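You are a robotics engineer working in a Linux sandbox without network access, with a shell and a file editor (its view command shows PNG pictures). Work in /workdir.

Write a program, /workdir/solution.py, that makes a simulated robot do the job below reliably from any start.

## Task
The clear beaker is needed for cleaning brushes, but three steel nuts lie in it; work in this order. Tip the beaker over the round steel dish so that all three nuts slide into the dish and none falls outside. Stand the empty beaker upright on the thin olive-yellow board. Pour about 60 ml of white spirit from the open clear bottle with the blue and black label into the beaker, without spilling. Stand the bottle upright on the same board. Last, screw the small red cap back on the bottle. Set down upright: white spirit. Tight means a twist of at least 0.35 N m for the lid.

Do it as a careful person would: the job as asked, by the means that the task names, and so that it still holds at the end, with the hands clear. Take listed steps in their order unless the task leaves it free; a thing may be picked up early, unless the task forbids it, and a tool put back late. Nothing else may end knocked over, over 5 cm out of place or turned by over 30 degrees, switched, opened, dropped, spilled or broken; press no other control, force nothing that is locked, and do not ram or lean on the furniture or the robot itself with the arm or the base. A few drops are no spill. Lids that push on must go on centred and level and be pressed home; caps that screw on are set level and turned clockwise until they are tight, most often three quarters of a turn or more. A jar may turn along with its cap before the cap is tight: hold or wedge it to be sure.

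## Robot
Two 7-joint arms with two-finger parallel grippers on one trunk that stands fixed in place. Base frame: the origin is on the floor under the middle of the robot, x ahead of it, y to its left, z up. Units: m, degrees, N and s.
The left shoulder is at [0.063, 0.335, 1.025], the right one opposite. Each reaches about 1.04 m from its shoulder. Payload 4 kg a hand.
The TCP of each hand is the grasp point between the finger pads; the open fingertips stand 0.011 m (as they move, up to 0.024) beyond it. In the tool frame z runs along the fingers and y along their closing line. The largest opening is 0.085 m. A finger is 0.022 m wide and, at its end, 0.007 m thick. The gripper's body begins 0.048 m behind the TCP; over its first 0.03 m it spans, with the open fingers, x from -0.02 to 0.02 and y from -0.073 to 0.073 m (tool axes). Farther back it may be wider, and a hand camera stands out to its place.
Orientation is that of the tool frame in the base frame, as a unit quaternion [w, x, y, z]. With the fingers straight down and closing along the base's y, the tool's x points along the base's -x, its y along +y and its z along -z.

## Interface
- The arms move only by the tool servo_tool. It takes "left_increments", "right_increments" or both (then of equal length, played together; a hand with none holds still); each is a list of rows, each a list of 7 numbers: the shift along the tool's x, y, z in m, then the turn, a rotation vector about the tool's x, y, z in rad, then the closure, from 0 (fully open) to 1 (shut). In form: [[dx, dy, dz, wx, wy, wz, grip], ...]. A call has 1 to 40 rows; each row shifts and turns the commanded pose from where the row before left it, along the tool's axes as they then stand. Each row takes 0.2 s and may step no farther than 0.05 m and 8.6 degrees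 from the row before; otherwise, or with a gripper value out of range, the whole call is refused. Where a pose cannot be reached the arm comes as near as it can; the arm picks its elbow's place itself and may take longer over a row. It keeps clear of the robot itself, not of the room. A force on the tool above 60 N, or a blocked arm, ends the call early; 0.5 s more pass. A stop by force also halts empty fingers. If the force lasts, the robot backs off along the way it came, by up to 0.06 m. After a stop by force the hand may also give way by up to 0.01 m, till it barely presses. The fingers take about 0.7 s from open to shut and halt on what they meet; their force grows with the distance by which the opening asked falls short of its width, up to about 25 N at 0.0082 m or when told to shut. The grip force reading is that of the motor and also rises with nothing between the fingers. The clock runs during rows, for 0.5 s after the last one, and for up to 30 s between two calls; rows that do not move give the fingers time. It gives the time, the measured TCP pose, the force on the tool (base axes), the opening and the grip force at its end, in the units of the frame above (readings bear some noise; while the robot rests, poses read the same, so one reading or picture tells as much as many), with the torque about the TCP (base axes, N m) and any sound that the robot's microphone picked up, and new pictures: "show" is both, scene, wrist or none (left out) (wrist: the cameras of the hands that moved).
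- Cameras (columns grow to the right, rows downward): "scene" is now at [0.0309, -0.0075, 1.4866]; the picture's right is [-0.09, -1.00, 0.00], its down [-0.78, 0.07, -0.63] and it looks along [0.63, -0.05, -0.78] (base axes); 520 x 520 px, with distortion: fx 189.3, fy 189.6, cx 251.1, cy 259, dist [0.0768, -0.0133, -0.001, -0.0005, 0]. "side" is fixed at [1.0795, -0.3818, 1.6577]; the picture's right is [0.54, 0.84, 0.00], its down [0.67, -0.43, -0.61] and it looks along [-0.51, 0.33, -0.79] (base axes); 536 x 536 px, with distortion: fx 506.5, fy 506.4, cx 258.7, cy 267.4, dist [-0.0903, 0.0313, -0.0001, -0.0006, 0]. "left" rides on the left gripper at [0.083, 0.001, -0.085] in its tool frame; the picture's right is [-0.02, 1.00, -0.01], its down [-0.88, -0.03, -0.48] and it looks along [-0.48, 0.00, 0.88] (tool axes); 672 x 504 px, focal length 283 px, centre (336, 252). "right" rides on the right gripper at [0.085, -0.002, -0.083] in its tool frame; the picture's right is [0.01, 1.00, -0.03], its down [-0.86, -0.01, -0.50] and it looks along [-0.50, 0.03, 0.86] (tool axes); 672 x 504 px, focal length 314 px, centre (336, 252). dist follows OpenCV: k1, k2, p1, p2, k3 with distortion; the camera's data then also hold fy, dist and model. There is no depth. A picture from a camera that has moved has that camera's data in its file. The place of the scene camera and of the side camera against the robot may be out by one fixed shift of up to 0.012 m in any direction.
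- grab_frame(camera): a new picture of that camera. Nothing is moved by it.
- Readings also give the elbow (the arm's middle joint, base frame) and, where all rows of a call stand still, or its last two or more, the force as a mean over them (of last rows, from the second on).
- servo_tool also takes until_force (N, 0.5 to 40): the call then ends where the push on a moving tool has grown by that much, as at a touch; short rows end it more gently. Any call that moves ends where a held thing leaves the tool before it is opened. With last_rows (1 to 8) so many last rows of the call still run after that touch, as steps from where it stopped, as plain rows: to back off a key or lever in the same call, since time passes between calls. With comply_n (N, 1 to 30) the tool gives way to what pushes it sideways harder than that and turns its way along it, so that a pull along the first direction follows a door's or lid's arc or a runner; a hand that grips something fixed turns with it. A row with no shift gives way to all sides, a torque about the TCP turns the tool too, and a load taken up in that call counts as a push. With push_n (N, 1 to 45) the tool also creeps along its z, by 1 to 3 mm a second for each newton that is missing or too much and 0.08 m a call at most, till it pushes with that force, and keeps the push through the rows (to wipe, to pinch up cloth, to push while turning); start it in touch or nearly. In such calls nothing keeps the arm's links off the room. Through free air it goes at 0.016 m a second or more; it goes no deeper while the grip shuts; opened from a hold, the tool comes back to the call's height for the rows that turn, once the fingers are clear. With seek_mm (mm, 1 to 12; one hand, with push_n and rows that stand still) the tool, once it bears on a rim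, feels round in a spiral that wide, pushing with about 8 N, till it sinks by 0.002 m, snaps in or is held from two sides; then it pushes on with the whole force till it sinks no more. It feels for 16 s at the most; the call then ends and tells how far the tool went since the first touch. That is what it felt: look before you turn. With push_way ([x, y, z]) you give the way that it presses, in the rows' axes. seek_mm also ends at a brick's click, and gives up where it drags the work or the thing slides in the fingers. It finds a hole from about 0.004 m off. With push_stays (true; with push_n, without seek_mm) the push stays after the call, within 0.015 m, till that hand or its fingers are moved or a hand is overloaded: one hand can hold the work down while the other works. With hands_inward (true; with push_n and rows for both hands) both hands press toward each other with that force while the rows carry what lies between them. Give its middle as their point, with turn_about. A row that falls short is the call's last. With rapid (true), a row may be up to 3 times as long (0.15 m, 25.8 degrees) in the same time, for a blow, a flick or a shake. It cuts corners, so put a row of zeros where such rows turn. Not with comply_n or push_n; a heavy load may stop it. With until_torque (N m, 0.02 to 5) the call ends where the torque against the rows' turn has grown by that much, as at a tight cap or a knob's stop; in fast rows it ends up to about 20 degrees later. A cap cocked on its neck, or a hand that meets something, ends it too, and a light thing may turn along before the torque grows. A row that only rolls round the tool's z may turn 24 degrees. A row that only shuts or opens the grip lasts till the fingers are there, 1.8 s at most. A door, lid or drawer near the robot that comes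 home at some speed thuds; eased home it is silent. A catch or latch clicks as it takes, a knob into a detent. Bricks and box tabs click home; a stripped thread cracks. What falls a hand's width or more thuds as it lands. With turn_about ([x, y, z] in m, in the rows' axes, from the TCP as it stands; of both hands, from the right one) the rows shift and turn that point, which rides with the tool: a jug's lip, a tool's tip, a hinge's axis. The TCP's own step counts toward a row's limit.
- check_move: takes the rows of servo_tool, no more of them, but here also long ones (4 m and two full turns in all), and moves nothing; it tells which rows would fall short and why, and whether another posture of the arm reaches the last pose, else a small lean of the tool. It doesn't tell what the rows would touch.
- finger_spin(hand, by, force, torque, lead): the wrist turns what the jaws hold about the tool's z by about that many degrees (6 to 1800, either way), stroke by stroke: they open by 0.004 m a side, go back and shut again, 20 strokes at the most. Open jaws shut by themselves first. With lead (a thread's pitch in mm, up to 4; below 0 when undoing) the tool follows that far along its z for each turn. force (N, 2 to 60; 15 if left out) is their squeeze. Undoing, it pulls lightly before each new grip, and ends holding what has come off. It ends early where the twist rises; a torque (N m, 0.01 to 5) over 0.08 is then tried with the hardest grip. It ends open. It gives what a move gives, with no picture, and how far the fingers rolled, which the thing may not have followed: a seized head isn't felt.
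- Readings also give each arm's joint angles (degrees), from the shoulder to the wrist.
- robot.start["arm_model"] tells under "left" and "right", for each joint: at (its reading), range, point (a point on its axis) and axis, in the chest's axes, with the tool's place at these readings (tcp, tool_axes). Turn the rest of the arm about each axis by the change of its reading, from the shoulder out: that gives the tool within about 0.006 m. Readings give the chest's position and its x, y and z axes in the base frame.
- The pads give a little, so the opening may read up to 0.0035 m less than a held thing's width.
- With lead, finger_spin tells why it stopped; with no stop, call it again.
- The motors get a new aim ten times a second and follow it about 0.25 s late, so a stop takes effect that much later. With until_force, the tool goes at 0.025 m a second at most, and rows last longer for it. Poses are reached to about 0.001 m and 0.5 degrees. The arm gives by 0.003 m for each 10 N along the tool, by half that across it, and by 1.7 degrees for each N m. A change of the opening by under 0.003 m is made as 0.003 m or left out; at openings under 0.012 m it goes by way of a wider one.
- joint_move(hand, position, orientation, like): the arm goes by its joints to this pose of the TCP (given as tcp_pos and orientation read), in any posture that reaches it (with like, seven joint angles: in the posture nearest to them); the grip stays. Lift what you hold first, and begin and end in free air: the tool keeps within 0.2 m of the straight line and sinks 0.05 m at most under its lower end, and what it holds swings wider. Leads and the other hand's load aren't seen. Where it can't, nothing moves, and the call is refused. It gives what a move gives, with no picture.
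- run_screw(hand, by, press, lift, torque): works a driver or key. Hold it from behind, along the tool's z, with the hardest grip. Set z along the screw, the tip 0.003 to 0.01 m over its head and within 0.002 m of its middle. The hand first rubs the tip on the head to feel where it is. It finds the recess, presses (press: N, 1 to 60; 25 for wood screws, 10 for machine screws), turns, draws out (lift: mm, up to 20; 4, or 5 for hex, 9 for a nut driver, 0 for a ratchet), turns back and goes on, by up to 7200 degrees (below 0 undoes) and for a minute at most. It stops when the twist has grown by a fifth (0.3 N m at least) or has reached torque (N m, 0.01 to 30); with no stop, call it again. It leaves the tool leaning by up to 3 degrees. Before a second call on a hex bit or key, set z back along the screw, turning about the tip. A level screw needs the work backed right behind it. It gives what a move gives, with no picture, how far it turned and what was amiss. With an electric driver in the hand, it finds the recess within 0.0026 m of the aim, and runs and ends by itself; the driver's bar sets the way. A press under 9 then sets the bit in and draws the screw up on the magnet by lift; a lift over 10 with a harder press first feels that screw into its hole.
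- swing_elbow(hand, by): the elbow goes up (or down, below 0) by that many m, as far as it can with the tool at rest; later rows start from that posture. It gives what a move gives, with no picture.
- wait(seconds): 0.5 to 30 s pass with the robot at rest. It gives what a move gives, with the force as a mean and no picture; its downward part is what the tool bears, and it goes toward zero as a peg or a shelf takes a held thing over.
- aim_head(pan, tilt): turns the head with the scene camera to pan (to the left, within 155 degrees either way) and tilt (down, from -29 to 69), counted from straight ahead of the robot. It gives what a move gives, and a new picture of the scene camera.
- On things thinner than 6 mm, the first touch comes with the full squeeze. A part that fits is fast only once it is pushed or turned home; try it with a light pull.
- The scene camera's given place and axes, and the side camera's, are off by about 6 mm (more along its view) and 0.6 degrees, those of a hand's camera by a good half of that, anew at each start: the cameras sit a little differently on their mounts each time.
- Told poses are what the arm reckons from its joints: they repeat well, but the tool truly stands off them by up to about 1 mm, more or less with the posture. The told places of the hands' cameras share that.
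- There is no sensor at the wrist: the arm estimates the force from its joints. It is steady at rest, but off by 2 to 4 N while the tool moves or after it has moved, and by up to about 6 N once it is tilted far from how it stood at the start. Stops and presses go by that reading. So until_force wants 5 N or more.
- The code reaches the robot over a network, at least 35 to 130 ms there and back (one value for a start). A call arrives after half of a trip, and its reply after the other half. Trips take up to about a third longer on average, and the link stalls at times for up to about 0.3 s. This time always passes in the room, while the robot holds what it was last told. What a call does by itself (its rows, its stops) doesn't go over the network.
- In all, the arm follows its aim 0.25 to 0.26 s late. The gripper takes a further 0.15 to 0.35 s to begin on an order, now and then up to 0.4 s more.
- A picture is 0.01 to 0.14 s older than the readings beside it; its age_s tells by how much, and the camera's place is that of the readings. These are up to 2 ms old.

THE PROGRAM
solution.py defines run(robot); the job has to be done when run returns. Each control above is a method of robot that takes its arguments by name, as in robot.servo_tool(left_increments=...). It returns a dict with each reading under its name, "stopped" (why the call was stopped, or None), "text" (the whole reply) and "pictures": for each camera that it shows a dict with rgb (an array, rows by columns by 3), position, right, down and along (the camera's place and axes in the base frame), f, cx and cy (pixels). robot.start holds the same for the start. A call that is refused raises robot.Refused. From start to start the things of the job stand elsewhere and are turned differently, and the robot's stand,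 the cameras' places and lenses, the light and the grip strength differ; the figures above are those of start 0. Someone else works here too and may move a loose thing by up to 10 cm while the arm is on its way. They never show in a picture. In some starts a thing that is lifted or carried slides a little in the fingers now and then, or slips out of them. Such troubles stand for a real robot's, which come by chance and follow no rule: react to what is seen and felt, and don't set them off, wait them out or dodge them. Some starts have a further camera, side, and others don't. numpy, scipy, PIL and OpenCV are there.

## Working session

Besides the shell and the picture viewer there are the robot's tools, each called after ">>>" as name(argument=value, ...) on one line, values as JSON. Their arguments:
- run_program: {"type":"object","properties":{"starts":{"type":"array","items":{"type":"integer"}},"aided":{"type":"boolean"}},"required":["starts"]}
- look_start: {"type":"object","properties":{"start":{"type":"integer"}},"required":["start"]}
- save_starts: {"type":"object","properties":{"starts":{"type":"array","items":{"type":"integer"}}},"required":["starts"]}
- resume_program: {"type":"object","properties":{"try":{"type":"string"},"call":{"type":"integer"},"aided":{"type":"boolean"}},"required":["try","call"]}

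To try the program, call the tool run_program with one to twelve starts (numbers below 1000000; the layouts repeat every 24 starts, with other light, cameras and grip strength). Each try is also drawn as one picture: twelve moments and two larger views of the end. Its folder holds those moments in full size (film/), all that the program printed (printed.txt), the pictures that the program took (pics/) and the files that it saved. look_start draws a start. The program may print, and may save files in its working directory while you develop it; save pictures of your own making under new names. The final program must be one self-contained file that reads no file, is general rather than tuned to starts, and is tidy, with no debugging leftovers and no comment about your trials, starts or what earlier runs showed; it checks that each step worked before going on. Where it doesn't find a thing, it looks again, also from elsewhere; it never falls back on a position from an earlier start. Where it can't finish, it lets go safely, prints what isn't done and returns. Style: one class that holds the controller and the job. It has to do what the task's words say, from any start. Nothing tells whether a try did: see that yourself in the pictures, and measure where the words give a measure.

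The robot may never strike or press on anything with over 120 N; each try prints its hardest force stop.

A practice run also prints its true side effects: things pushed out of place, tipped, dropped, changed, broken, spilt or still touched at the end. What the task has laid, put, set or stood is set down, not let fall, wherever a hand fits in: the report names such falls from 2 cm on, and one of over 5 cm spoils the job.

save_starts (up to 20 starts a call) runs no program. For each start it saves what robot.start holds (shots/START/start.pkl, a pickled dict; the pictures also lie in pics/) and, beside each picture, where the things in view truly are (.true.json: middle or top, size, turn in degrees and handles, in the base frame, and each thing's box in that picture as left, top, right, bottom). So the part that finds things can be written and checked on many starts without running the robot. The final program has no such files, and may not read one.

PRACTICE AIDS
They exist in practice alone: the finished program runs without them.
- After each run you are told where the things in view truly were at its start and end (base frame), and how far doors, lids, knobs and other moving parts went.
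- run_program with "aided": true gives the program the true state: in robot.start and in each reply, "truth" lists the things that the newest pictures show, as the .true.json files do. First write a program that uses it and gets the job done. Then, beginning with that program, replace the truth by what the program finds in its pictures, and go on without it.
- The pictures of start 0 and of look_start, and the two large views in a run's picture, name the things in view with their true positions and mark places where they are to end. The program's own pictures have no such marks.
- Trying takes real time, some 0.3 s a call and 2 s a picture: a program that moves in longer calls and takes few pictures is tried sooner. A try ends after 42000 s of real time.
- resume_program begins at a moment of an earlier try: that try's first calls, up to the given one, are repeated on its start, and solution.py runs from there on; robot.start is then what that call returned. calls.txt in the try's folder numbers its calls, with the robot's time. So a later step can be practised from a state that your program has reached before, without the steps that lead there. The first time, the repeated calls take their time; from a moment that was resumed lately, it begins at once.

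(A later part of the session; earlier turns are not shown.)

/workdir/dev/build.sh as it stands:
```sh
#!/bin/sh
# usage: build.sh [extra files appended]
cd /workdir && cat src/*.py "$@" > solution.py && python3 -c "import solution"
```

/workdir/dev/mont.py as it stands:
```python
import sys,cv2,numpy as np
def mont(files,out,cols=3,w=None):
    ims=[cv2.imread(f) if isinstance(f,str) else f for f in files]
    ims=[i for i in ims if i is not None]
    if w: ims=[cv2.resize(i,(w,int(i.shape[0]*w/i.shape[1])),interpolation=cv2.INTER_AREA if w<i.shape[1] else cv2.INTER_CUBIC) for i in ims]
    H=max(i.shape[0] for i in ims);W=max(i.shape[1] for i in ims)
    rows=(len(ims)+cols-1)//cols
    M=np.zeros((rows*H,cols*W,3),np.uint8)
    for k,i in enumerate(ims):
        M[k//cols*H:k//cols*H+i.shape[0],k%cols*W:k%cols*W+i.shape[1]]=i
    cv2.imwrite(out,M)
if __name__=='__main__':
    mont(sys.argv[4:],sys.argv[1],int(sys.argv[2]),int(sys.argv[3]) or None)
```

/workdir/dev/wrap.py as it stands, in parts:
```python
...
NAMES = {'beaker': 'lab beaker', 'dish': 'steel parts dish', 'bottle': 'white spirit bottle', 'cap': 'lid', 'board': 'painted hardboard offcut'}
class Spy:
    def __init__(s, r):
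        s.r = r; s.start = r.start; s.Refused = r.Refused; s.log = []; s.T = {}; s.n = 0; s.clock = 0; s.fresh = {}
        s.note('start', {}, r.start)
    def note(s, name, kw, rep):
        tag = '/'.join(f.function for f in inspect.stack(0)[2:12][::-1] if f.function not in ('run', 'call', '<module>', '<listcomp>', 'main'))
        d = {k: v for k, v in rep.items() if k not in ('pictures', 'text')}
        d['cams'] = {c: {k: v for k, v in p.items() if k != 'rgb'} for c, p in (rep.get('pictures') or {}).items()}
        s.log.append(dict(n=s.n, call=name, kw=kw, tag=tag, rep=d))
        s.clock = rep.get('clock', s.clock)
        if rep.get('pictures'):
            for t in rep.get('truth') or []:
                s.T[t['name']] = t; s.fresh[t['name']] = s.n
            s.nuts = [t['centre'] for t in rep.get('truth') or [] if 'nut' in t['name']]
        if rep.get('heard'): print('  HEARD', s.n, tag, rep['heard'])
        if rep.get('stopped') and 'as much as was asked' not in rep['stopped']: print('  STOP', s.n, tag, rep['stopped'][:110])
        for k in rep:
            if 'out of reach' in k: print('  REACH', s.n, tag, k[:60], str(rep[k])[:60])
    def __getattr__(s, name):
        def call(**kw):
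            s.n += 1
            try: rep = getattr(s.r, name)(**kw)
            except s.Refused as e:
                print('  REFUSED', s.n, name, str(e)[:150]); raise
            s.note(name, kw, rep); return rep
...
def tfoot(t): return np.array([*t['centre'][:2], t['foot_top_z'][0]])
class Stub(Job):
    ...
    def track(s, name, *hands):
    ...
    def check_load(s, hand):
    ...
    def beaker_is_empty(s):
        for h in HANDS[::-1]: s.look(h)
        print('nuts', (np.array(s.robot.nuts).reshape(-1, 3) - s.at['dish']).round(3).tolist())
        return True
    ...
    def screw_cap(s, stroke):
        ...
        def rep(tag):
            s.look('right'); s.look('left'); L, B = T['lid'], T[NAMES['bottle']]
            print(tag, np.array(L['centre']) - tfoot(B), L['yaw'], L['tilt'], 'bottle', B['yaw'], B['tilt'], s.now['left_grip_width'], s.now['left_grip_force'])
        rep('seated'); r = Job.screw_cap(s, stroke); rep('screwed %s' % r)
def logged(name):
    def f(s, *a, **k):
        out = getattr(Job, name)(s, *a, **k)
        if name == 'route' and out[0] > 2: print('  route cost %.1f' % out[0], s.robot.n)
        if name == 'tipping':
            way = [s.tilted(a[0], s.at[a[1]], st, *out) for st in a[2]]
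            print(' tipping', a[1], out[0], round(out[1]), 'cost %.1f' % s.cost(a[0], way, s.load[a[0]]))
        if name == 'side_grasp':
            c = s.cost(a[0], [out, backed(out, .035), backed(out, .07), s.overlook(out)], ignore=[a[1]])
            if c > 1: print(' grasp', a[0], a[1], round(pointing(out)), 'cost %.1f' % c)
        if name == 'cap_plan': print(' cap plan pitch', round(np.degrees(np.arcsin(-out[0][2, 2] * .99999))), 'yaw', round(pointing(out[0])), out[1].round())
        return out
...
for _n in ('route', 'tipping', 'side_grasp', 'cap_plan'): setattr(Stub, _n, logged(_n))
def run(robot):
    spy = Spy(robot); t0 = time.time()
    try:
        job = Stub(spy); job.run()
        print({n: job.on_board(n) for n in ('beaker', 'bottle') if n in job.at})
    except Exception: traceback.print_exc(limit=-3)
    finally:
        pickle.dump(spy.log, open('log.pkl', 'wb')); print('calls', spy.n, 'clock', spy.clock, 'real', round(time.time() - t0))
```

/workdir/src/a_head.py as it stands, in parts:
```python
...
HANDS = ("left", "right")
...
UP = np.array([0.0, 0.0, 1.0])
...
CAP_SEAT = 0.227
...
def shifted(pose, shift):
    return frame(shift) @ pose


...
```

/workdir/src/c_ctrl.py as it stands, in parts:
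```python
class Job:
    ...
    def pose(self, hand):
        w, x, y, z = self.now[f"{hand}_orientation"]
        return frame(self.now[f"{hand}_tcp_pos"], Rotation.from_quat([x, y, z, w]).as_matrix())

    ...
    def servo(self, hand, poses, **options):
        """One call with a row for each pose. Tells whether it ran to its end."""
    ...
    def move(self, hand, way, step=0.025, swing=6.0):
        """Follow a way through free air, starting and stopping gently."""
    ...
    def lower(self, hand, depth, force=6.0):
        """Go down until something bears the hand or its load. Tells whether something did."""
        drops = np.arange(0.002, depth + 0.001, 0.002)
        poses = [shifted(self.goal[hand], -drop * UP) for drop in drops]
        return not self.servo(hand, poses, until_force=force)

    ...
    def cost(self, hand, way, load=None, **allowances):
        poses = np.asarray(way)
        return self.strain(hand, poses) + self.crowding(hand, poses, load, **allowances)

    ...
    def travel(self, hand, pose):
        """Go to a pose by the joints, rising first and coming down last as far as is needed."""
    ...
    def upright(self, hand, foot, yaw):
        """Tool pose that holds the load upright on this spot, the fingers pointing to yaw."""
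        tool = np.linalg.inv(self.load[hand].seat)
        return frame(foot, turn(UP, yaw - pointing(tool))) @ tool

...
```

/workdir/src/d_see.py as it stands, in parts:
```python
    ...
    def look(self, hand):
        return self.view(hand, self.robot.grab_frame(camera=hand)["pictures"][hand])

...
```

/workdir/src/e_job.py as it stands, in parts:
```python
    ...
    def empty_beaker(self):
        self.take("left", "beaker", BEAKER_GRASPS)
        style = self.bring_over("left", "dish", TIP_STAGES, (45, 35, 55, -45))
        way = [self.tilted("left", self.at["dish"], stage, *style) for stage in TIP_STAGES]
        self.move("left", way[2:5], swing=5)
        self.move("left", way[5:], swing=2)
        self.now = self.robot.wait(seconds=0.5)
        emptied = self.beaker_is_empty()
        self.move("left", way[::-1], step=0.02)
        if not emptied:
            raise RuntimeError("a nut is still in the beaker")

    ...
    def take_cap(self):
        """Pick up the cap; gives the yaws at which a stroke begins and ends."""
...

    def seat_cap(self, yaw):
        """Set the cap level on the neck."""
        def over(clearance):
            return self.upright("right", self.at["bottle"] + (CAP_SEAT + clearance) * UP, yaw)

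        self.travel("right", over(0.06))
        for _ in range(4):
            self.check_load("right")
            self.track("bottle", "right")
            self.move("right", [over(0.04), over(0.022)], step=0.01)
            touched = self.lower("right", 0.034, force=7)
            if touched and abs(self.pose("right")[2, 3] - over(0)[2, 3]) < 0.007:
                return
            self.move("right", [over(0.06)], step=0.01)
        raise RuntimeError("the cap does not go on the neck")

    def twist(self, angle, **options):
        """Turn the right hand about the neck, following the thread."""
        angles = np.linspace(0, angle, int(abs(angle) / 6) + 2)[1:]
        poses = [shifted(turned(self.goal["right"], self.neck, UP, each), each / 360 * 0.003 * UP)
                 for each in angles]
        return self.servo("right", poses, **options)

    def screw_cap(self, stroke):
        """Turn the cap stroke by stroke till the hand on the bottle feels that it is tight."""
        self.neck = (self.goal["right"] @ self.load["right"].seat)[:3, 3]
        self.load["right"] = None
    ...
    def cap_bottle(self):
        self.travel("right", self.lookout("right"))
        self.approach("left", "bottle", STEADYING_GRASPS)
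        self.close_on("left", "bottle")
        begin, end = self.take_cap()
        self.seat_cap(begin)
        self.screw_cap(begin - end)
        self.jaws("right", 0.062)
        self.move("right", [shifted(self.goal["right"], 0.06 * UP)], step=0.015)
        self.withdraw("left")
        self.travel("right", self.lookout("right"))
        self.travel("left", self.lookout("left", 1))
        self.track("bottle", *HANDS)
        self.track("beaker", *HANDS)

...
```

View /workdir/runs/012_start9/film.png

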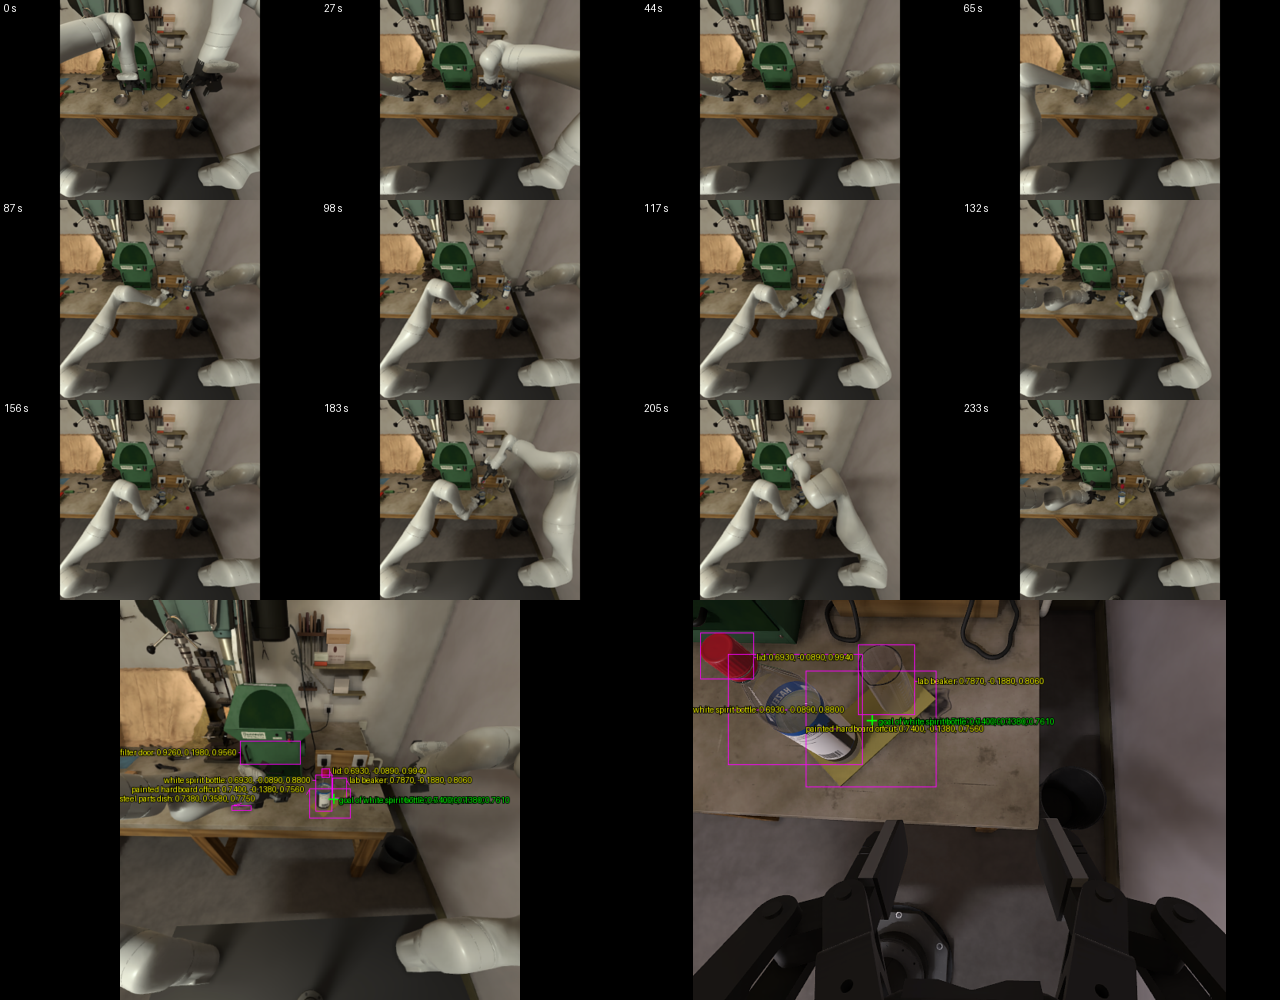

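```bash
cd /workdir && cat > dev/lg.py <<'E'
import pickle,sys,glob,numpy as np
np.set_printoptions(precision=4,suppress=True,linewidth=200)
def load(r): return pickle.load(open(f'/workdir/runs/{r}/log.pkl','rb'))
if __name__=='__main__':
    L=load(sys.argv[1]);a,b=int(sys.argv[2]),int(sys.argv[3]);h=sys.argv[4];nm=sys.argv[5:] 
    o='left' if h=='right' else 'right'
    for e in L[a:b]:
        r=e['rep'];s='%d %s %s'%(e['n'],e['call'][:5],'/'.join(e['tag'].split('/')[-3:]))
        if 'clock' in r: s+=' t%.1f %s F%s T%s w%s %s oT%s %s'%(r['clock'],r[h+'_tcp_pos'],r[h+'_ft_force'],r[h+'_wrist_torque'][2],r[h+'_grip_width'],r[h+'_grip_force'],r[o+'_wrist_torque'][2],'STOP' if r['stopped'] else '')
        for t in r.get('truth') or []:
            if any(n in t['name'] for n in nm) and r['cams']: s+=' %s %s %s'%(t['centre'],t['yaw'],t['tilt'])
        print(s)
E
python3 dev/lg.py 012_start0 112 140 right lid; python3 dev/lg.py 012_start9 100 135 right lid
```

```text
112 servo travel/move/servo t171.3 [0.5745, -0.3934, 0.9256] F[0.0, 0.9, -1.6] T-0.21 w0.0344 24.6 oT0.31 
113 joint seat_cap/travel/swing_to t176.1 [0.5645, -0.1699, 1.1285] F[0.7, 0.3, -1.6] T-0.16 w0.0344 25.1 oT0.37 
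114 servo travel/move/servo t177.6 [0.5638, -0.1705, 1.0778] F[0.4, -0.7, -0.5] T-0.02 w0.0344 24.7 oT0.29 
115 grab_ seat_cap/check_load/look [0.563, -0.17, 1.061] -36.0 0
116 grab_ seat_cap/check_load/look [0.563, -0.169, 1.061] -36.0 0
117 grab_ seat_cap/track/look [0.563, -0.169, 1.062] -36.0 0
118 servo seat_cap/move/servo t179.6 [0.565, -0.171, 1.0401] F[2.7, 0.3, 2.1] T0.05 w0.0344 24.1 oT0.34 
119 servo seat_cap/lower/servo t181.6 [0.565, -0.1708, 1.0341] F[0.6, -0.6, 1.0] T0.02 w0.0344 24.6 oT0.33 STOP
120 servo seat_cap/move/servo t183.5 [0.5652, -0.1707, 1.0779] F[1.3, 0.9, -1.1] T-0.02 w0.0344 25.2 oT0.33 
121 grab_ seat_cap/check_load/look [0.564, -0.17, 1.062] -36.0 1
122 grab_ seat_cap/check_load/look [0.564, -0.17, 1.062] -36.0 1
123 grab_ seat_cap/track/look [0.564, -0.17, 1.062] -36.0 1
124 servo seat_cap/move/servo t185.5 [0.5648, -0.1706, 1.0397] F[2.0, -0.5, 0.4] T-0.1 w0.0344 24.8 oT0.34 
125 servo seat_cap/lower/servo t187.4 [0.5647, -0.1706, 1.0342] F[0.6, 1.2, 1.0] T-0.09 w0.0344 24.7 oT0.3 STOP
126 servo seat_cap/move/servo t189.3 [0.5651, -0.1705, 1.0785] F[1.1, 1.2, -1.5] T-0.29 w0.0344 24.6 oT0.34 
127 grab_ seat_cap/check_load/look [0.564, -0.17, 1.062] -36.0 0
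128 grab_ seat_cap/check_load/look [0.564, -0.17, 1.062] -36.0 0
129 grab_ seat_cap/track/look [0.564, -0.17, 1.062] -36.0 0
130 servo seat_cap/move/servo t191.3 [0.5652, -0.1709, 1.0401] F[1.7, 0.1, -0.4] T-0.05 w0.0344 25.0 oT0.31 
131 servo seat_cap/lower/servo t193.2 [0.5649, -0.1707, 1.0342] F[1.5, -1.6, 1.0] T0.08 w0.0344 25.5 oT0.37 STOP
132 servo seat_cap/move/servo t195.1 [0.5649, -0.1715, 1.0779] F[3.5, 1.1, -1.9] T-0.14 w0.0344 24.6 oT0.37 
133 grab_ seat_cap/check_load/look [0.564, -0.17, 1.062] -36.0 0
134 grab_ seat_cap/check_load/look [0.564, -0.17, 1.062] -36.0 0
135 grab_ seat_cap/track/look [0.564, -0.17, 1.062] -36.0 0
136 servo seat_cap/move/servo t197.1 [0.565, -0.1713, 1.0402] F[1.9, -0.6, 0.1] T-0.14 w0.0344 25.0 oT0.31 
137 servo seat_cap/lower/servo t198.9 [0.5646, -0.1712, 1.0343] F[1.2, 0.1, 2.5] T-0.18 w0.0344 24.7 oT0.34 STOP
138 servo seat_cap/move/servo t200.9 [0.5646, -0.171, 1.0782] F[0.8, 0.1, -1.7] T-0.09 w0.0344 25.2 oT0.37 
139 servo withdraw/jaws/servo t202.5 [0.5647, -0.1711, 1.0781] F[0.8, 0.1, -1.7] T-0.11 w0.0344 24.5 oT0.36 
100 grab_ take_cap/track/look [0.608, -0.361, 0.765] -86.0 0
101 servo take_cap/move/servo t166.2 [0.6028, -0.358, 0.8141] F[2.4, -1.3, 2.6] T0.09 w0.0621 0.1 oT-0.44 
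102 grab_ take_cap/track/look [0.608, -0.361, 0.765] -86.0 0
103 servo take_cap/move/servo t168.1 [0.6031, -0.3577, 0.7835] F[2.1, -0.1, 2.6] T0.01 w0.0621 0.1 oT-0.45 
104 grab_ take_cap/track/look [0.608, -0.361, 0.765] -86.0 0
105 servo pinch/jaws/servo t169.9 [0.6026, -0.3577, 0.7833] F[2.4, 0.0, 2.6] T0.04 w0.0345 32.7 oT-0.52 
106 servo lift/move/servo t171.5 [0.6031, -0.3577, 0.8019] F[0.8, 0.4, -0.1] T-0.21 w0.0345 32.7 oT-0.46 
107 grab_ lift/check_load/look [0.608, -0.361, 0.784] -86.0 0
108 grab_ lift/check_load/look [0.609, -0.361, 0.784] -86.0 0
109 servo travel/move/servo t173.4 [0.603, -0.3577, 0.8515] F[2.5, 0.9, 0.4] T-0.23 w0.0345 32.7 oT-0.5 
110 joint seat_cap/travel/swing_to t181.5 [0.6907, -0.094, 1.1247] F[2.0, 0.9, -0.6] T0.08 w0.0345 32.8 oT-0.44 
111 servo travel/move/servo t183.1 [0.6902, -0.0944, 1.0739] F[2.6, 1.0, 0.7] T0.24 w0.0345 32.8 oT-0.54 
112 grab_ seat_cap/check_load/look [0.693, -0.089, 1.056] 13.0 0
113 grab_ seat_cap/check_load/look [0.693, -0.089, 1.056] 13.0 0
114 grab_ seat_cap/track/look [0.693, -0.089, 1.056] 13.0 0
115 servo seat_cap/move/servo t185.2 [0.6908, -0.0953, 1.0363] F[2.4, 0.4, 0.8] T0.53 w0.0345 32.7 oT-0.5 
116 servo seat_cap/lower/servo t188.9 [0.6908, -0.0949, 1.0144] F[1.4, 0.3, 1.3] T0.2 w0.0345 32.9 oT-0.43 STOP
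117 grab_ screw_cap/rep/look [0.694, -0.09, 0.997] 13.0 0
118 grab_ screw_cap/rep/look [0.694, -0.09, 0.997] 13.0 0
119 servo screw_cap/twist/servo t191.2 [0.6882, -0.0921, 1.014] F[2.9, -0.7, 0.0] T0.12 w0.0345 32.9 oT-0.39 
120 servo screw_cap/twist/servo t193.4 [0.6884, -0.087, 1.0136] F[1.0, -2.6, 2.8] T0.06 w0.0345 32.6 oT-0.59 
121 servo screw_cap/jaws/servo t195.0 [0.6882, -0.0865, 1.0133] F[1.4, 1.1, 0.7] T-0.22 w0.048 0.0 oT-0.49 
122 servo screw_cap/twist/servo t198.8 [0.6909, -0.0955, 1.0127] F[1.9, -0.7, 0.1] T0.1 w0.048 0.0 oT-0.56 
123 servo pinch/jaws/servo t200.4 [0.6909, -0.095, 1.0125] F[1.8, -0.6, -0.1] T0.17 w0.0345 32.2 oT-0.57 
124 servo screw_cap/twist/servo t202.6 [0.6881, -0.0923, 1.0121] F[0.9, -0.9, -0.1] T0.09 w0.0345 33.1 oT-0.59 
125 servo screw_cap/twist/servo t204.8 [0.6885, -0.0869, 1.0119] F[1.3, -2.3, 0.7] T-0.04 w0.0345 32.9 oT-0.45 
126 servo screw_cap/jaws/servo t206.3 [0.6885, -0.0868, 1.012] F[0.9, -1.6, 1.0] T0.0 w0.0483 0.1 oT-0.57 
127 servo screw_cap/twist/servo t210.1 [0.6902, -0.0957, 1.0119] F[2.0, 0.6, 0.0] T0.34 w0.0483 0.0 oT-0.58 
128 servo pinch/jaws/servo t211.9 [0.6903, -0.0957, 1.0117] F[1.9, 0.5, 0.0] T0.32 w0.0345 33.3 oT-0.6 
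129 servo screw_cap/twist/servo t214.1 [0.6879, -0.0918, 1.0113] F[2.1, -2.2, 1.4] T-0.01 w0.0345 33.3 oT-0.33 
130 servo screw_cap/twist/servo t216.7 [0.6873, -0.0865, 1.0106] F[-0.9, -1.4, 2.3] T0.64 w0.0345 33.1 oT-1.2 
131 grab_ screw_cap/rep/look [0.694, -0.089, 0.994] 105.0 0
132 grab_ screw_cap/rep/look [0.694, -0.089, 0.994] 105.0 0
133 servo cap_bottle/jaws/servo t218.5 [0.6884, -0.0863, 1.0097] F[2.1, -0.1, 1.2] T0.05 w0.0621 0.0 oT-0.69 
134 servo cap_bottle/move/servo t220.4 [0.6886, -0.0871, 1.0707] F[0.3, -0.6, 0.2] T-0.19 w0.0621 0.0 oT-0.71 
```

```bash
cd /workdir && python3 - <<'E'
s=open('dev/wrap.py').read()
s=s.replace("            s.n += 1\n","            if s.job: s.log[-1]['state'] = pickle.dumps({k: v for k, v in vars(s.job).items() if k not in ('robot', 'now', 'views', 'recent')})\n            s.n += 1\n")
s=s.replace("s.r = r; s.start","s.job = None; s.r = r; s.start")
s=s.replace("job = Stub(spy); job.run()","job = spy.job = KIND(spy); main(job)")
s=s.replace("def run(robot):","KIND = Stub\ndef main(job): job.run()\ndef run(robot):")
open('dev/wrap.py','w').write(s)
E
cat > dev/state.py <<'E'
import sys,base64
from lg import load
e=[e for e in load(sys.argv[1]) if e['n']==int(sys.argv[2])][0]
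open('/workdir/dev/_state.py','w').write("import base64\nSTATE=pickle.loads(base64.b64decode(%r))\n"%base64.b64encode(e['state']).decode())
E
cat > dev/x1.py <<'E'
def main(s):
    s.opening={'right':0.,'left':.0635}
    T=s.robot.T;R=s.robot
    def rep(tag):
        s.look('right');L=T['lid'];B=T[NAMES['bottle']]
        print(tag,s.now['clock'],s.now['right_tcp_pos'],s.now['right_ft_force'],np.array(L['centre'])-tfoot(B),L['tilt'],B['centre'],B['tilt'],(s.now['stopped'] or '')[:200],[ (k,v) for k,v in s.now.items() if not k.startswith(('left_','right_','stopped','chest','head','text','pict','truth','clock'))])
    home=shifted(s.pose('right'),.006*UP)
    for off in [(0,0),(.002,.003),(.006,-.001),(.002,-.002)]:
        s.move('right',[shifted(s.goal['right'],(home[2,3]-s.goal['right'][2,3])*UP),shifted(home,[*off,0])],step=.008)
        s.lower('right',.034,7);rep('touch')
        way=(s.goal['right'][:3,:3].T@-UP).tolist()
        s.servo('right',[s.goal['right']]*2,push_n=8,seek_mm=5,push_way=way);s.goal['right']=s.pose('right');rep('seek')
E
dev/build.sh dev/wrap.py dev/x1.py
```

```text
(no output)
```

>>> resume_program(try="012_start0", call=119, aided=true)

```text
start 0: the program ran to its end; ended at 259 s after 20 calls; force stops 0; side effects: white spirit is still touched; white spirit/cap is still touched; picture: runs/013_start0/film.png
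truly, at the start (base frame, m): lab beaker middle [0.609, -0.076, 0.808], turned 63.0 degrees; steel parts dish middle [0.711, 0.217, 0.781], turned -148.0 degrees; painted hardboard offcut middle [0.632, -0.186, 0.762], turned -103.0 degrees; white spirit bottle middle [0.775, -0.398, 0.882], turned 116.0 degrees; extractor switch middle [0.881, 0.041, 1.049], turned to -0.0 degrees (shut 0.0, open 50.0); lid middle [0.575, -0.393, 0.771], turned -141.0 degrees
truly, at the end (base frame, m): lab beaker middle [0.701, -0.202, 0.812], turned 60.0 degrees; steel parts dish middle [0.711, 0.217, 0.781], turned -148.0 degrees; painted hardboard offcut middle [0.632, -0.186, 0.762], turned -103.0 degrees; white spirit bottle middle [0.567, -0.173, 0.886], turned 121.0 degrees; lid middle [0.572, -0.179, 1.019], turned -36.0 degrees; drill plug middle [0.94, -0.154, 0.875], turned -94.0 degrees; extractor switch middle [0.881, 0.041, 1.049], turned to -0.0 degrees (shut 0.0, open 50.0); extractor plug middle [0.923, -0.374, 0.875], turned -94.0 degrees; extractor fan middle [0.96, -0.027, 0.96], turned to 0.0 degrees (shut 0.0, open 360.0); extractor cord middle [0.969, -0.307, 0.772]
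truly, parts that move: extractor switch turns from 0 (shut) to 50 (open) degrees: -0 at the start, -0 to -0 on the way, -0 at the end; filter door turns from 0 (shut) to 110 (open) degrees: 0 at the start, 0 to 0 on the way, 0 at the end; dust drawer slides from 0 (shut) to 90 (open) mm: 0 at the start, 0 to 0 on the way, 0 at the end; extractor fan turns from 0 (shut) to 360 (open) degrees: 0 at the start, 0 to 0 on the way, 0 at the end; table crank turns from 0 (shut) to 8000 (open) degrees: -0 at the start, -0 to -0 on the way, -0 at the end
 is held from two sides; the commanded pose is now t
seek 198.9 [0.5646, -0.1747, 1.019] [2.0, 1.1, 1.5] [ 0.    -0.001  0.239] 1 [0.564, -0.172, 0.886] 1 stopped in row 2 (right hand): it sank and bears again, or is held from two sides; the commanded pose is now the measured one [("right joints allow a turn about the tool's z of", [290.0, -130.0]), ('the right tool went since the first touch', [-0.0004, -0.0041, -0.0151])]
touch 202.6 [0.5673, -0.167, 1.0343] [2.3, -0.3, 0.9] [0.003 0.005 0.254] 1 [0.564, -0.171, 0.886] 0 stopped in row 6 (right hand): the force on the tool changed by as much as was asked; the commanded pose now lies on the row's line, as far along as the tool got [("right joints allow a turn about the tool's z of", [290.0, -110.0])]
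  STOP 9 _run_module_as_main/_run_code/servo stopped in row 2 (right hand): it sank and bears again, or is held from two sides; the commanded pose is now t
seek 218.2 [0.5627, -0.1682, 1.0193] [1.0, -0.2, 0.5] [-0.001  0.001  0.239] 1 [0.563, -0.169, 0.886] 1 stopped in row 2 (right hand): it sank and bears again, or is held from two sides; the commanded pose is now the measured one [("right joints allow a turn about the tool's z of", [290.0, -130.0]), ('the right tool went since the first touch', [-0.0047, -0.0012, -0.0153])]
touch 221.7 [0.5714, -0.1717, 1.0345] [0.6, 1.0, 1.4] [ 0.007 -0.001  0.254] 1 [0.564, -0.17, 0.886] 0 stopped in row 6 (right hand): the force on the tool changed by as much as was asked; the commanded pose now lies on the row's line, as far along as the tool got [("right joints allow a turn about the tool's z of", [280.0, -110.0])]
seek 238.9 [0.5767, -0.1748, 1.0344] [-0.3, 4.2, 5.7] [ 0.012 -0.003  0.254] 1 [0.564, -0.171, 0.886] 1  [("right joints allow a turn about the tool's z of", [290.0, -110.0]), ('the right tool went since the first touch', [0.005, -0.0029, 0.0001])]
touch 241.8 [0.5668, -0.1754, 1.0344] [2.9, -1.3, 0.1] [ 0.002 -0.005  0.254] 1 [0.564, -0.17, 0.886] 0 stopped in row 4 (right hand): the force on the tool changed by as much as was asked; the commanded pose now lies on the row's line, as far along as the tool got [("right joints allow a turn about the tool's z of", [290.0, -110.0])]
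seek 259.0 [0.5726, -0.1796, 1.0353] [-0.8, 4.2, 7.3] [ 0.005 -0.006  0.255] 0 [0.567, -0.173, 0.886] 2  [("right joints allow a turn about the tool's z of", [290.0, -110.0]), ('the right tool went since the first touch', [0.0058, -0.0041, 0.0009])]
{}
calls 20 clock 259.0 real 181
```

```bash
cd /workdir && cat > dev/x1.py <<'E'
def main(s):
    s.opening={'right':0.,'left':.0635}
    home=shifted(s.pose('right'),[0,-.002,.005])
    for off in [(x,0) for x in (0,1,2,3,-1,-2,-3)]+[(0,y) for y in (1,2,-1,-2,-3)]:
        s.move('right',[shifted(s.goal['right'],(home[2,3]-s.goal['right'][2,3])*UP),shifted(home,[off[0]/1e3,off[1]/1e3,0])],step=.008)
        a=s.now['right_tcp_pos'];s.look('right');B=s.robot.T[NAMES['bottle']];L=s.robot.T['lid']
        s.lower('right',.03,7)
        print(off,a,s.now['right_tcp_pos'],L['centre'],B['centre'],B['tilt'])
E
dev/build.sh dev/wrap.py dev/x1.py; python3 dev/mont.py /tmp/a.png 2 0 runs/012_start0/pics/117_right.png runs/012_start9/pics/114_right.png runs/012_start0/pics/115_left.png runs/012_start9/pics/117_right.png
```

```text
[ WARN:0@0.008] global loadsave.cpp:275 findDecoder imread_('runs/012_start0/pics/117_right.png'): can't open/read file: check file path/integrity
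[ WARN:0@0.008] global loadsave.cpp:275 findDecoder imread_('runs/012_start9/pics/114_right.png'): can't open/read file: check file path/integrity
[ WARN:0@0.009] global loadsave.cpp:275 findDecoder imread_('runs/012_start0/pics/115_left.png'): can't open/read file: check file path/integrity
[ WARN:0@0.009] global loadsave.cpp:275 findDecoder imread_('runs/012_start9/pics/117_right.png'): can't open/read file: check file path/integrity
Traceback (most recent call last):
  File "/workdir/dev/mont.py", line 13, in <module>
    mont(sys.argv[4:],sys.argv[1],int(sys.argv[2]),int(sys.argv[3]) or None)
    ~~~~^^^^^^^^^^^^^^^^^^^^^^^^^^^^^^^^^^^^^^^^^^^^^^^^^^^^^^^^^^^^^^^^^^^^
  File "/workdir/dev/mont.py", line 6, in mont
    H=max(i.shape[0] for i in ims);W=max(i.shape[1] for i in ims)
ValueError: max() iterable argument is empty
```

```bash
cd /workdir && ls runs/012_start9/pics | grep png | tr '\n' ' '; cd dev; python3 -c "
from lg import *
print([(e['n'],list(e['rep']['cams'])) for e in load('012_start9') if e['rep']['cams']])"
```

```text
000_left.png 000_right.png 000_scene.png 000_side.png 006_right.png 009_right.png 011_right.png 014_left.png 016_left.png 019_left.png 021_left.png 024_left.png 026_left.png 030_left.png 031_right.png 033_left.png 034_right.png 035_left.png 036_right.png 039_left.png 040_right.png 041_left.png 042_right.png 047_right.png 048_left.png 053_left.png 054_right.png 055_left.png 056_right.png 062_left.png 067_left.png 070_right.png 072_right.png 074_right.png 079_left.png 080_right.png 083_left.png 084_right.png 085_left.png 086_right.png 088_left.png 089_right.png 090_left.png 091_right.png 098_left.png 099_right.png 100_left.png 101_right.png 107_right.png 112_left.png 114_left.png 117_left.png 121_right.png 124_right.png 126_right.png 129_left.png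 130_right.png 136_left.png 137_right.png 138_right.png 141_right.png 142_left.png 158_right.png 159_left.png 167_left.png 168_right.png 169_left.png 170_right.png [(0, ['scene', 'right', 'left', 'side']), (4, ['right']), (6, ['right']), (8, ['right']), (10, ['left']), (12, ['left']), (14, ['left']), (16, ['left']), (18, ['left']), (20, ['left']), (23, ['left']), (24, ['right']), (26, ['left']), (27, ['right']), (28, ['left']), (29, ['right']), (31, ['left']), (32, ['right']), (33, ['left']), (34, ['right']), (38, ['right']), (39, ['left']), (42, ['left']), (43, ['right']), (44, ['left']), (45, ['right']), (50, ['left']), (54, ['left']), (56, ['right']), (58, ['right']), (60, ['right']), (64, ['left']), (65, ['right']), (67, ['left']), (68, ['right']), (69, ['left']), (70, ['right']), (72, ['left']), (73, ['right']), (74, ['left']), (75, ['right']), (80, ['left']), (81, ['right']), (82, ['left']), (83, ['right']), (88, ['right']), (92, ['left']), (94, ['left']), (96, ['left']), (100, ['right']), (102, ['right']), (104, ['right']), (107, ['left']), (108, ['right']), (112, ['left']), (113, ['right']), (114, ['right']), (117, ['right']), (118, ['left']), (131, ['right']), (132, ['left']), (139, ['left']), (140, ['right']), (141, ['left']), (142, ['right'])]
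```

>>> resume_program(try="012_start0", call=119, aided=true)

```text
start 0: the program ran to its end; ended at 225 s after 36 calls; force stops 0; side effects: white spirit is still touched; white spirit/cap is still touched; picture: runs/014_start0/film.png
truly, at the start (base frame, m): lab beaker middle [0.609, -0.076, 0.808], turned 63.0 degrees; steel parts dish middle [0.711, 0.217, 0.781], turned -148.0 degrees; painted hardboard offcut middle [0.632, -0.186, 0.762], turned -103.0 degrees; white spirit bottle middle [0.775, -0.398, 0.882], turned 116.0 degrees; extractor switch middle [0.881, 0.041, 1.049], turned to -0.0 degrees (shut 0.0, open 50.0); lid middle [0.575, -0.393, 0.771], turned -141.0 degrees
truly, at the end (base frame, m): lab beaker middle [0.701, -0.202, 0.812], turned 60.0 degrees; steel parts dish middle [0.711, 0.217, 0.781], turned -148.0 degrees; steel nut middle [0.662, 0.211, 0.778], turned -51.0 degrees; steel nut middle [0.667, 0.234, 0.778], turned 136.0 degrees; steel nut middle [0.688, 0.234, 0.778], turned -74.0 degrees; painted hardboard offcut middle [0.632, -0.186, 0.762], turned -103.0 degrees; white spirit bottle middle [0.565, -0.171, 0.886], turned 112.0 degrees; lid middle [0.564, -0.175, 1.018], turned -36.0 degrees; drill plug middle [0.94, -0.154, 0.875], turned -94.0 degrees; extractor switch middle [0.881, 0.041, 1.049], turned to -0.0 degrees (shut 0.0, open 50.0); extractor plug middle [0.923, -0.374, 0.875], turned -94.0 degrees; extractor fan middle [0.96, -0.027, 0.96], turned to 0.0 degrees (shut 0.0, open 360.0); extractor cord middle [0.969, -0.307, 0.772]
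truly, parts that move: extractor switch turns from 0 (shut) to 50 (open) degrees: -0 at the start, -0 to -0 on the way, -0 at the end; extractor fan turns from 0 (shut) to 360 (open) degrees: 0 at the start, 0 to 0 on the way, 0 at the end
(0, 0) [0.5651, -0.1729, 1.039] [0.565, -0.1724, 1.0188] [0.564, -0.172, 1.023] [0.565, -0.171, 0.886] 0
(1, 0) [0.5661, -0.1738, 1.0384] [0.566, -0.1733, 1.0345] [0.566, -0.173, 1.022] [0.565, -0.171, 0.886] 0
(2, 0) [0.5669, -0.1724, 1.0386] [0.5669, -0.1724, 1.0345] [0.566, -0.172, 1.023] [0.565, -0.171, 0.886] 0
(3, 0) [0.5681, -0.1735, 1.0388] [0.5683, -0.1733, 1.0342] [0.568, -0.172, 1.023] [0.565, -0.171, 0.886] 0
(-1, 0) [0.5647, -0.1725, 1.0396] [0.564, -0.1724, 1.0187] [0.564, -0.172, 1.023] [0.565, -0.171, 0.886] 0
(-2, 0) [0.5641, -0.1727, 1.0388] [0.5639, -0.1726, 1.0187] [0.563, -0.172, 1.023] [0.565, -0.171, 0.886] 0
(-3, 0) [0.5624, -0.1737, 1.0389] [0.5625, -0.1734, 1.0339] [0.562, -0.173, 1.023] [0.564, -0.171, 0.886] 0
(0, 1) [0.5645, -0.1718, 1.0394] [0.5647, -0.172, 1.0187] [0.564, -0.171, 1.023] [0.564, -0.171, 0.886] 0
(0, 2) [0.5655, -0.1708, 1.0391] [0.5652, -0.1707, 1.0341] [0.565, -0.17, 1.023] [0.565, -0.171, 0.886] 0
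(0, -1) [0.5648, -0.1733, 1.0389] [0.5654, -0.1734, 1.034] [0.564, -0.172, 1.023] [0.565, -0.171, 0.886] 0
(0, -2) [0.5649, -0.1749, 1.0392] [0.5656, -0.1746, 1.0343] [0.564, -0.174, 1.023] [0.565, -0.171, 0.886] 0
(0, -3) [0.5649, -0.1762, 1.0388] [0.5646, -0.1761, 1.0343] [0.565, -0.175, 1.023] [0.565, -0.171, 0.886] 0
{}
calls 36 clock 225.1 real 93
```

```bash
cd /workdir
python3 - <<'E'
s=open('src/e_job.py').read()
a=s.index("    def seat_cap(");b=s.index("    def twist(")
s=s[:a]+'''    def seat_cap(self, yaw):
        """Set the cap level on the neck."""
        def over(clearance):
            return self.upright("right", self.at["bottle"] + (CAP_SEAT + clearance) * UP, yaw)

        def seated():
            return abs(self.pose("right")[2, 3] - over(0)[2, 3]) < 0.007

        self.travel("right", over(0.06))
        for _ in range(4):
            self.check_load("right")
            self.track("bottle", "right")
            self.move("right", [over(0.04), over(0.024)], step=0.01)
            self.track("bottle", "right")
            if self.lower("right", 0.034, force=7):
                if not seated():
                    down = self.goal["right"][:3, :3].T @ -UP
                    self.servo("right", [self.goal["right"]] * 2, push_n=7, seek_mm=4,
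                               push_way=down.tolist())
                    self.goal["right"] = self.pose("right")
                if seated():
                    return
            self.move("right", [over(0.06)], step=0.01)
        raise RuntimeError("the cap does not go on the neck")

'''+s[b:]
s=s.replace('''        emptied = self.beaker_is_empty()
        self.move("left", way[::-1], step=0.02)
        if not emptied:
''','''        self.move("left", way[::-1], step=0.02)
        if not self.beaker_is_empty():
''')
s=s.replace('''        begin, end = self.take_cap()
''','''        if self.load["right"] is None:
            self.stroke = self.take_cap()
        begin, end = self.stroke
''')
open('src/e_job.py','w').write(s)
s=open('dev/wrap.py').read()
s=s.replace("'<listcomp>', 'main')","'<listcomp>', 'main', '_run_module_as_main', '_run_code')")
s=s.replace("tag, rep['stopped'][:110])","tag[-40:], s.clock, rep['stopped'][11:100])")
s=s.replace("        for h in HANDS[::-1]: s.look(h)\n","        s.look('left')\n        if len(s.robot.nuts) < 3: s.robot.grab_frame(camera='scene')\n")
s=s.replace("            print(' tipping', a[1], out[0], round(out[1]), 'cost %.1f' % s.cost(a[0], way, s.load[a[0]]))","            c = s.cost(a[0], way, s.load[a[0]])\n            if c > (8 if a[1] == 'dish' else 2) or out[0] != a[3][0]: print(' tipping', a[1], out[0], round(out[1]), 'cost %.1f' % c)")
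s=s.replace("if name == 'cap_plan': print(","if name == 'cap_plan' and s.robot.log[-1]['call'] == 'grab_frame': print(")
open('dev/wrap.py','w').write(s)
E
dev/build.sh dev/wrap.py
```

```text
(no output)
```

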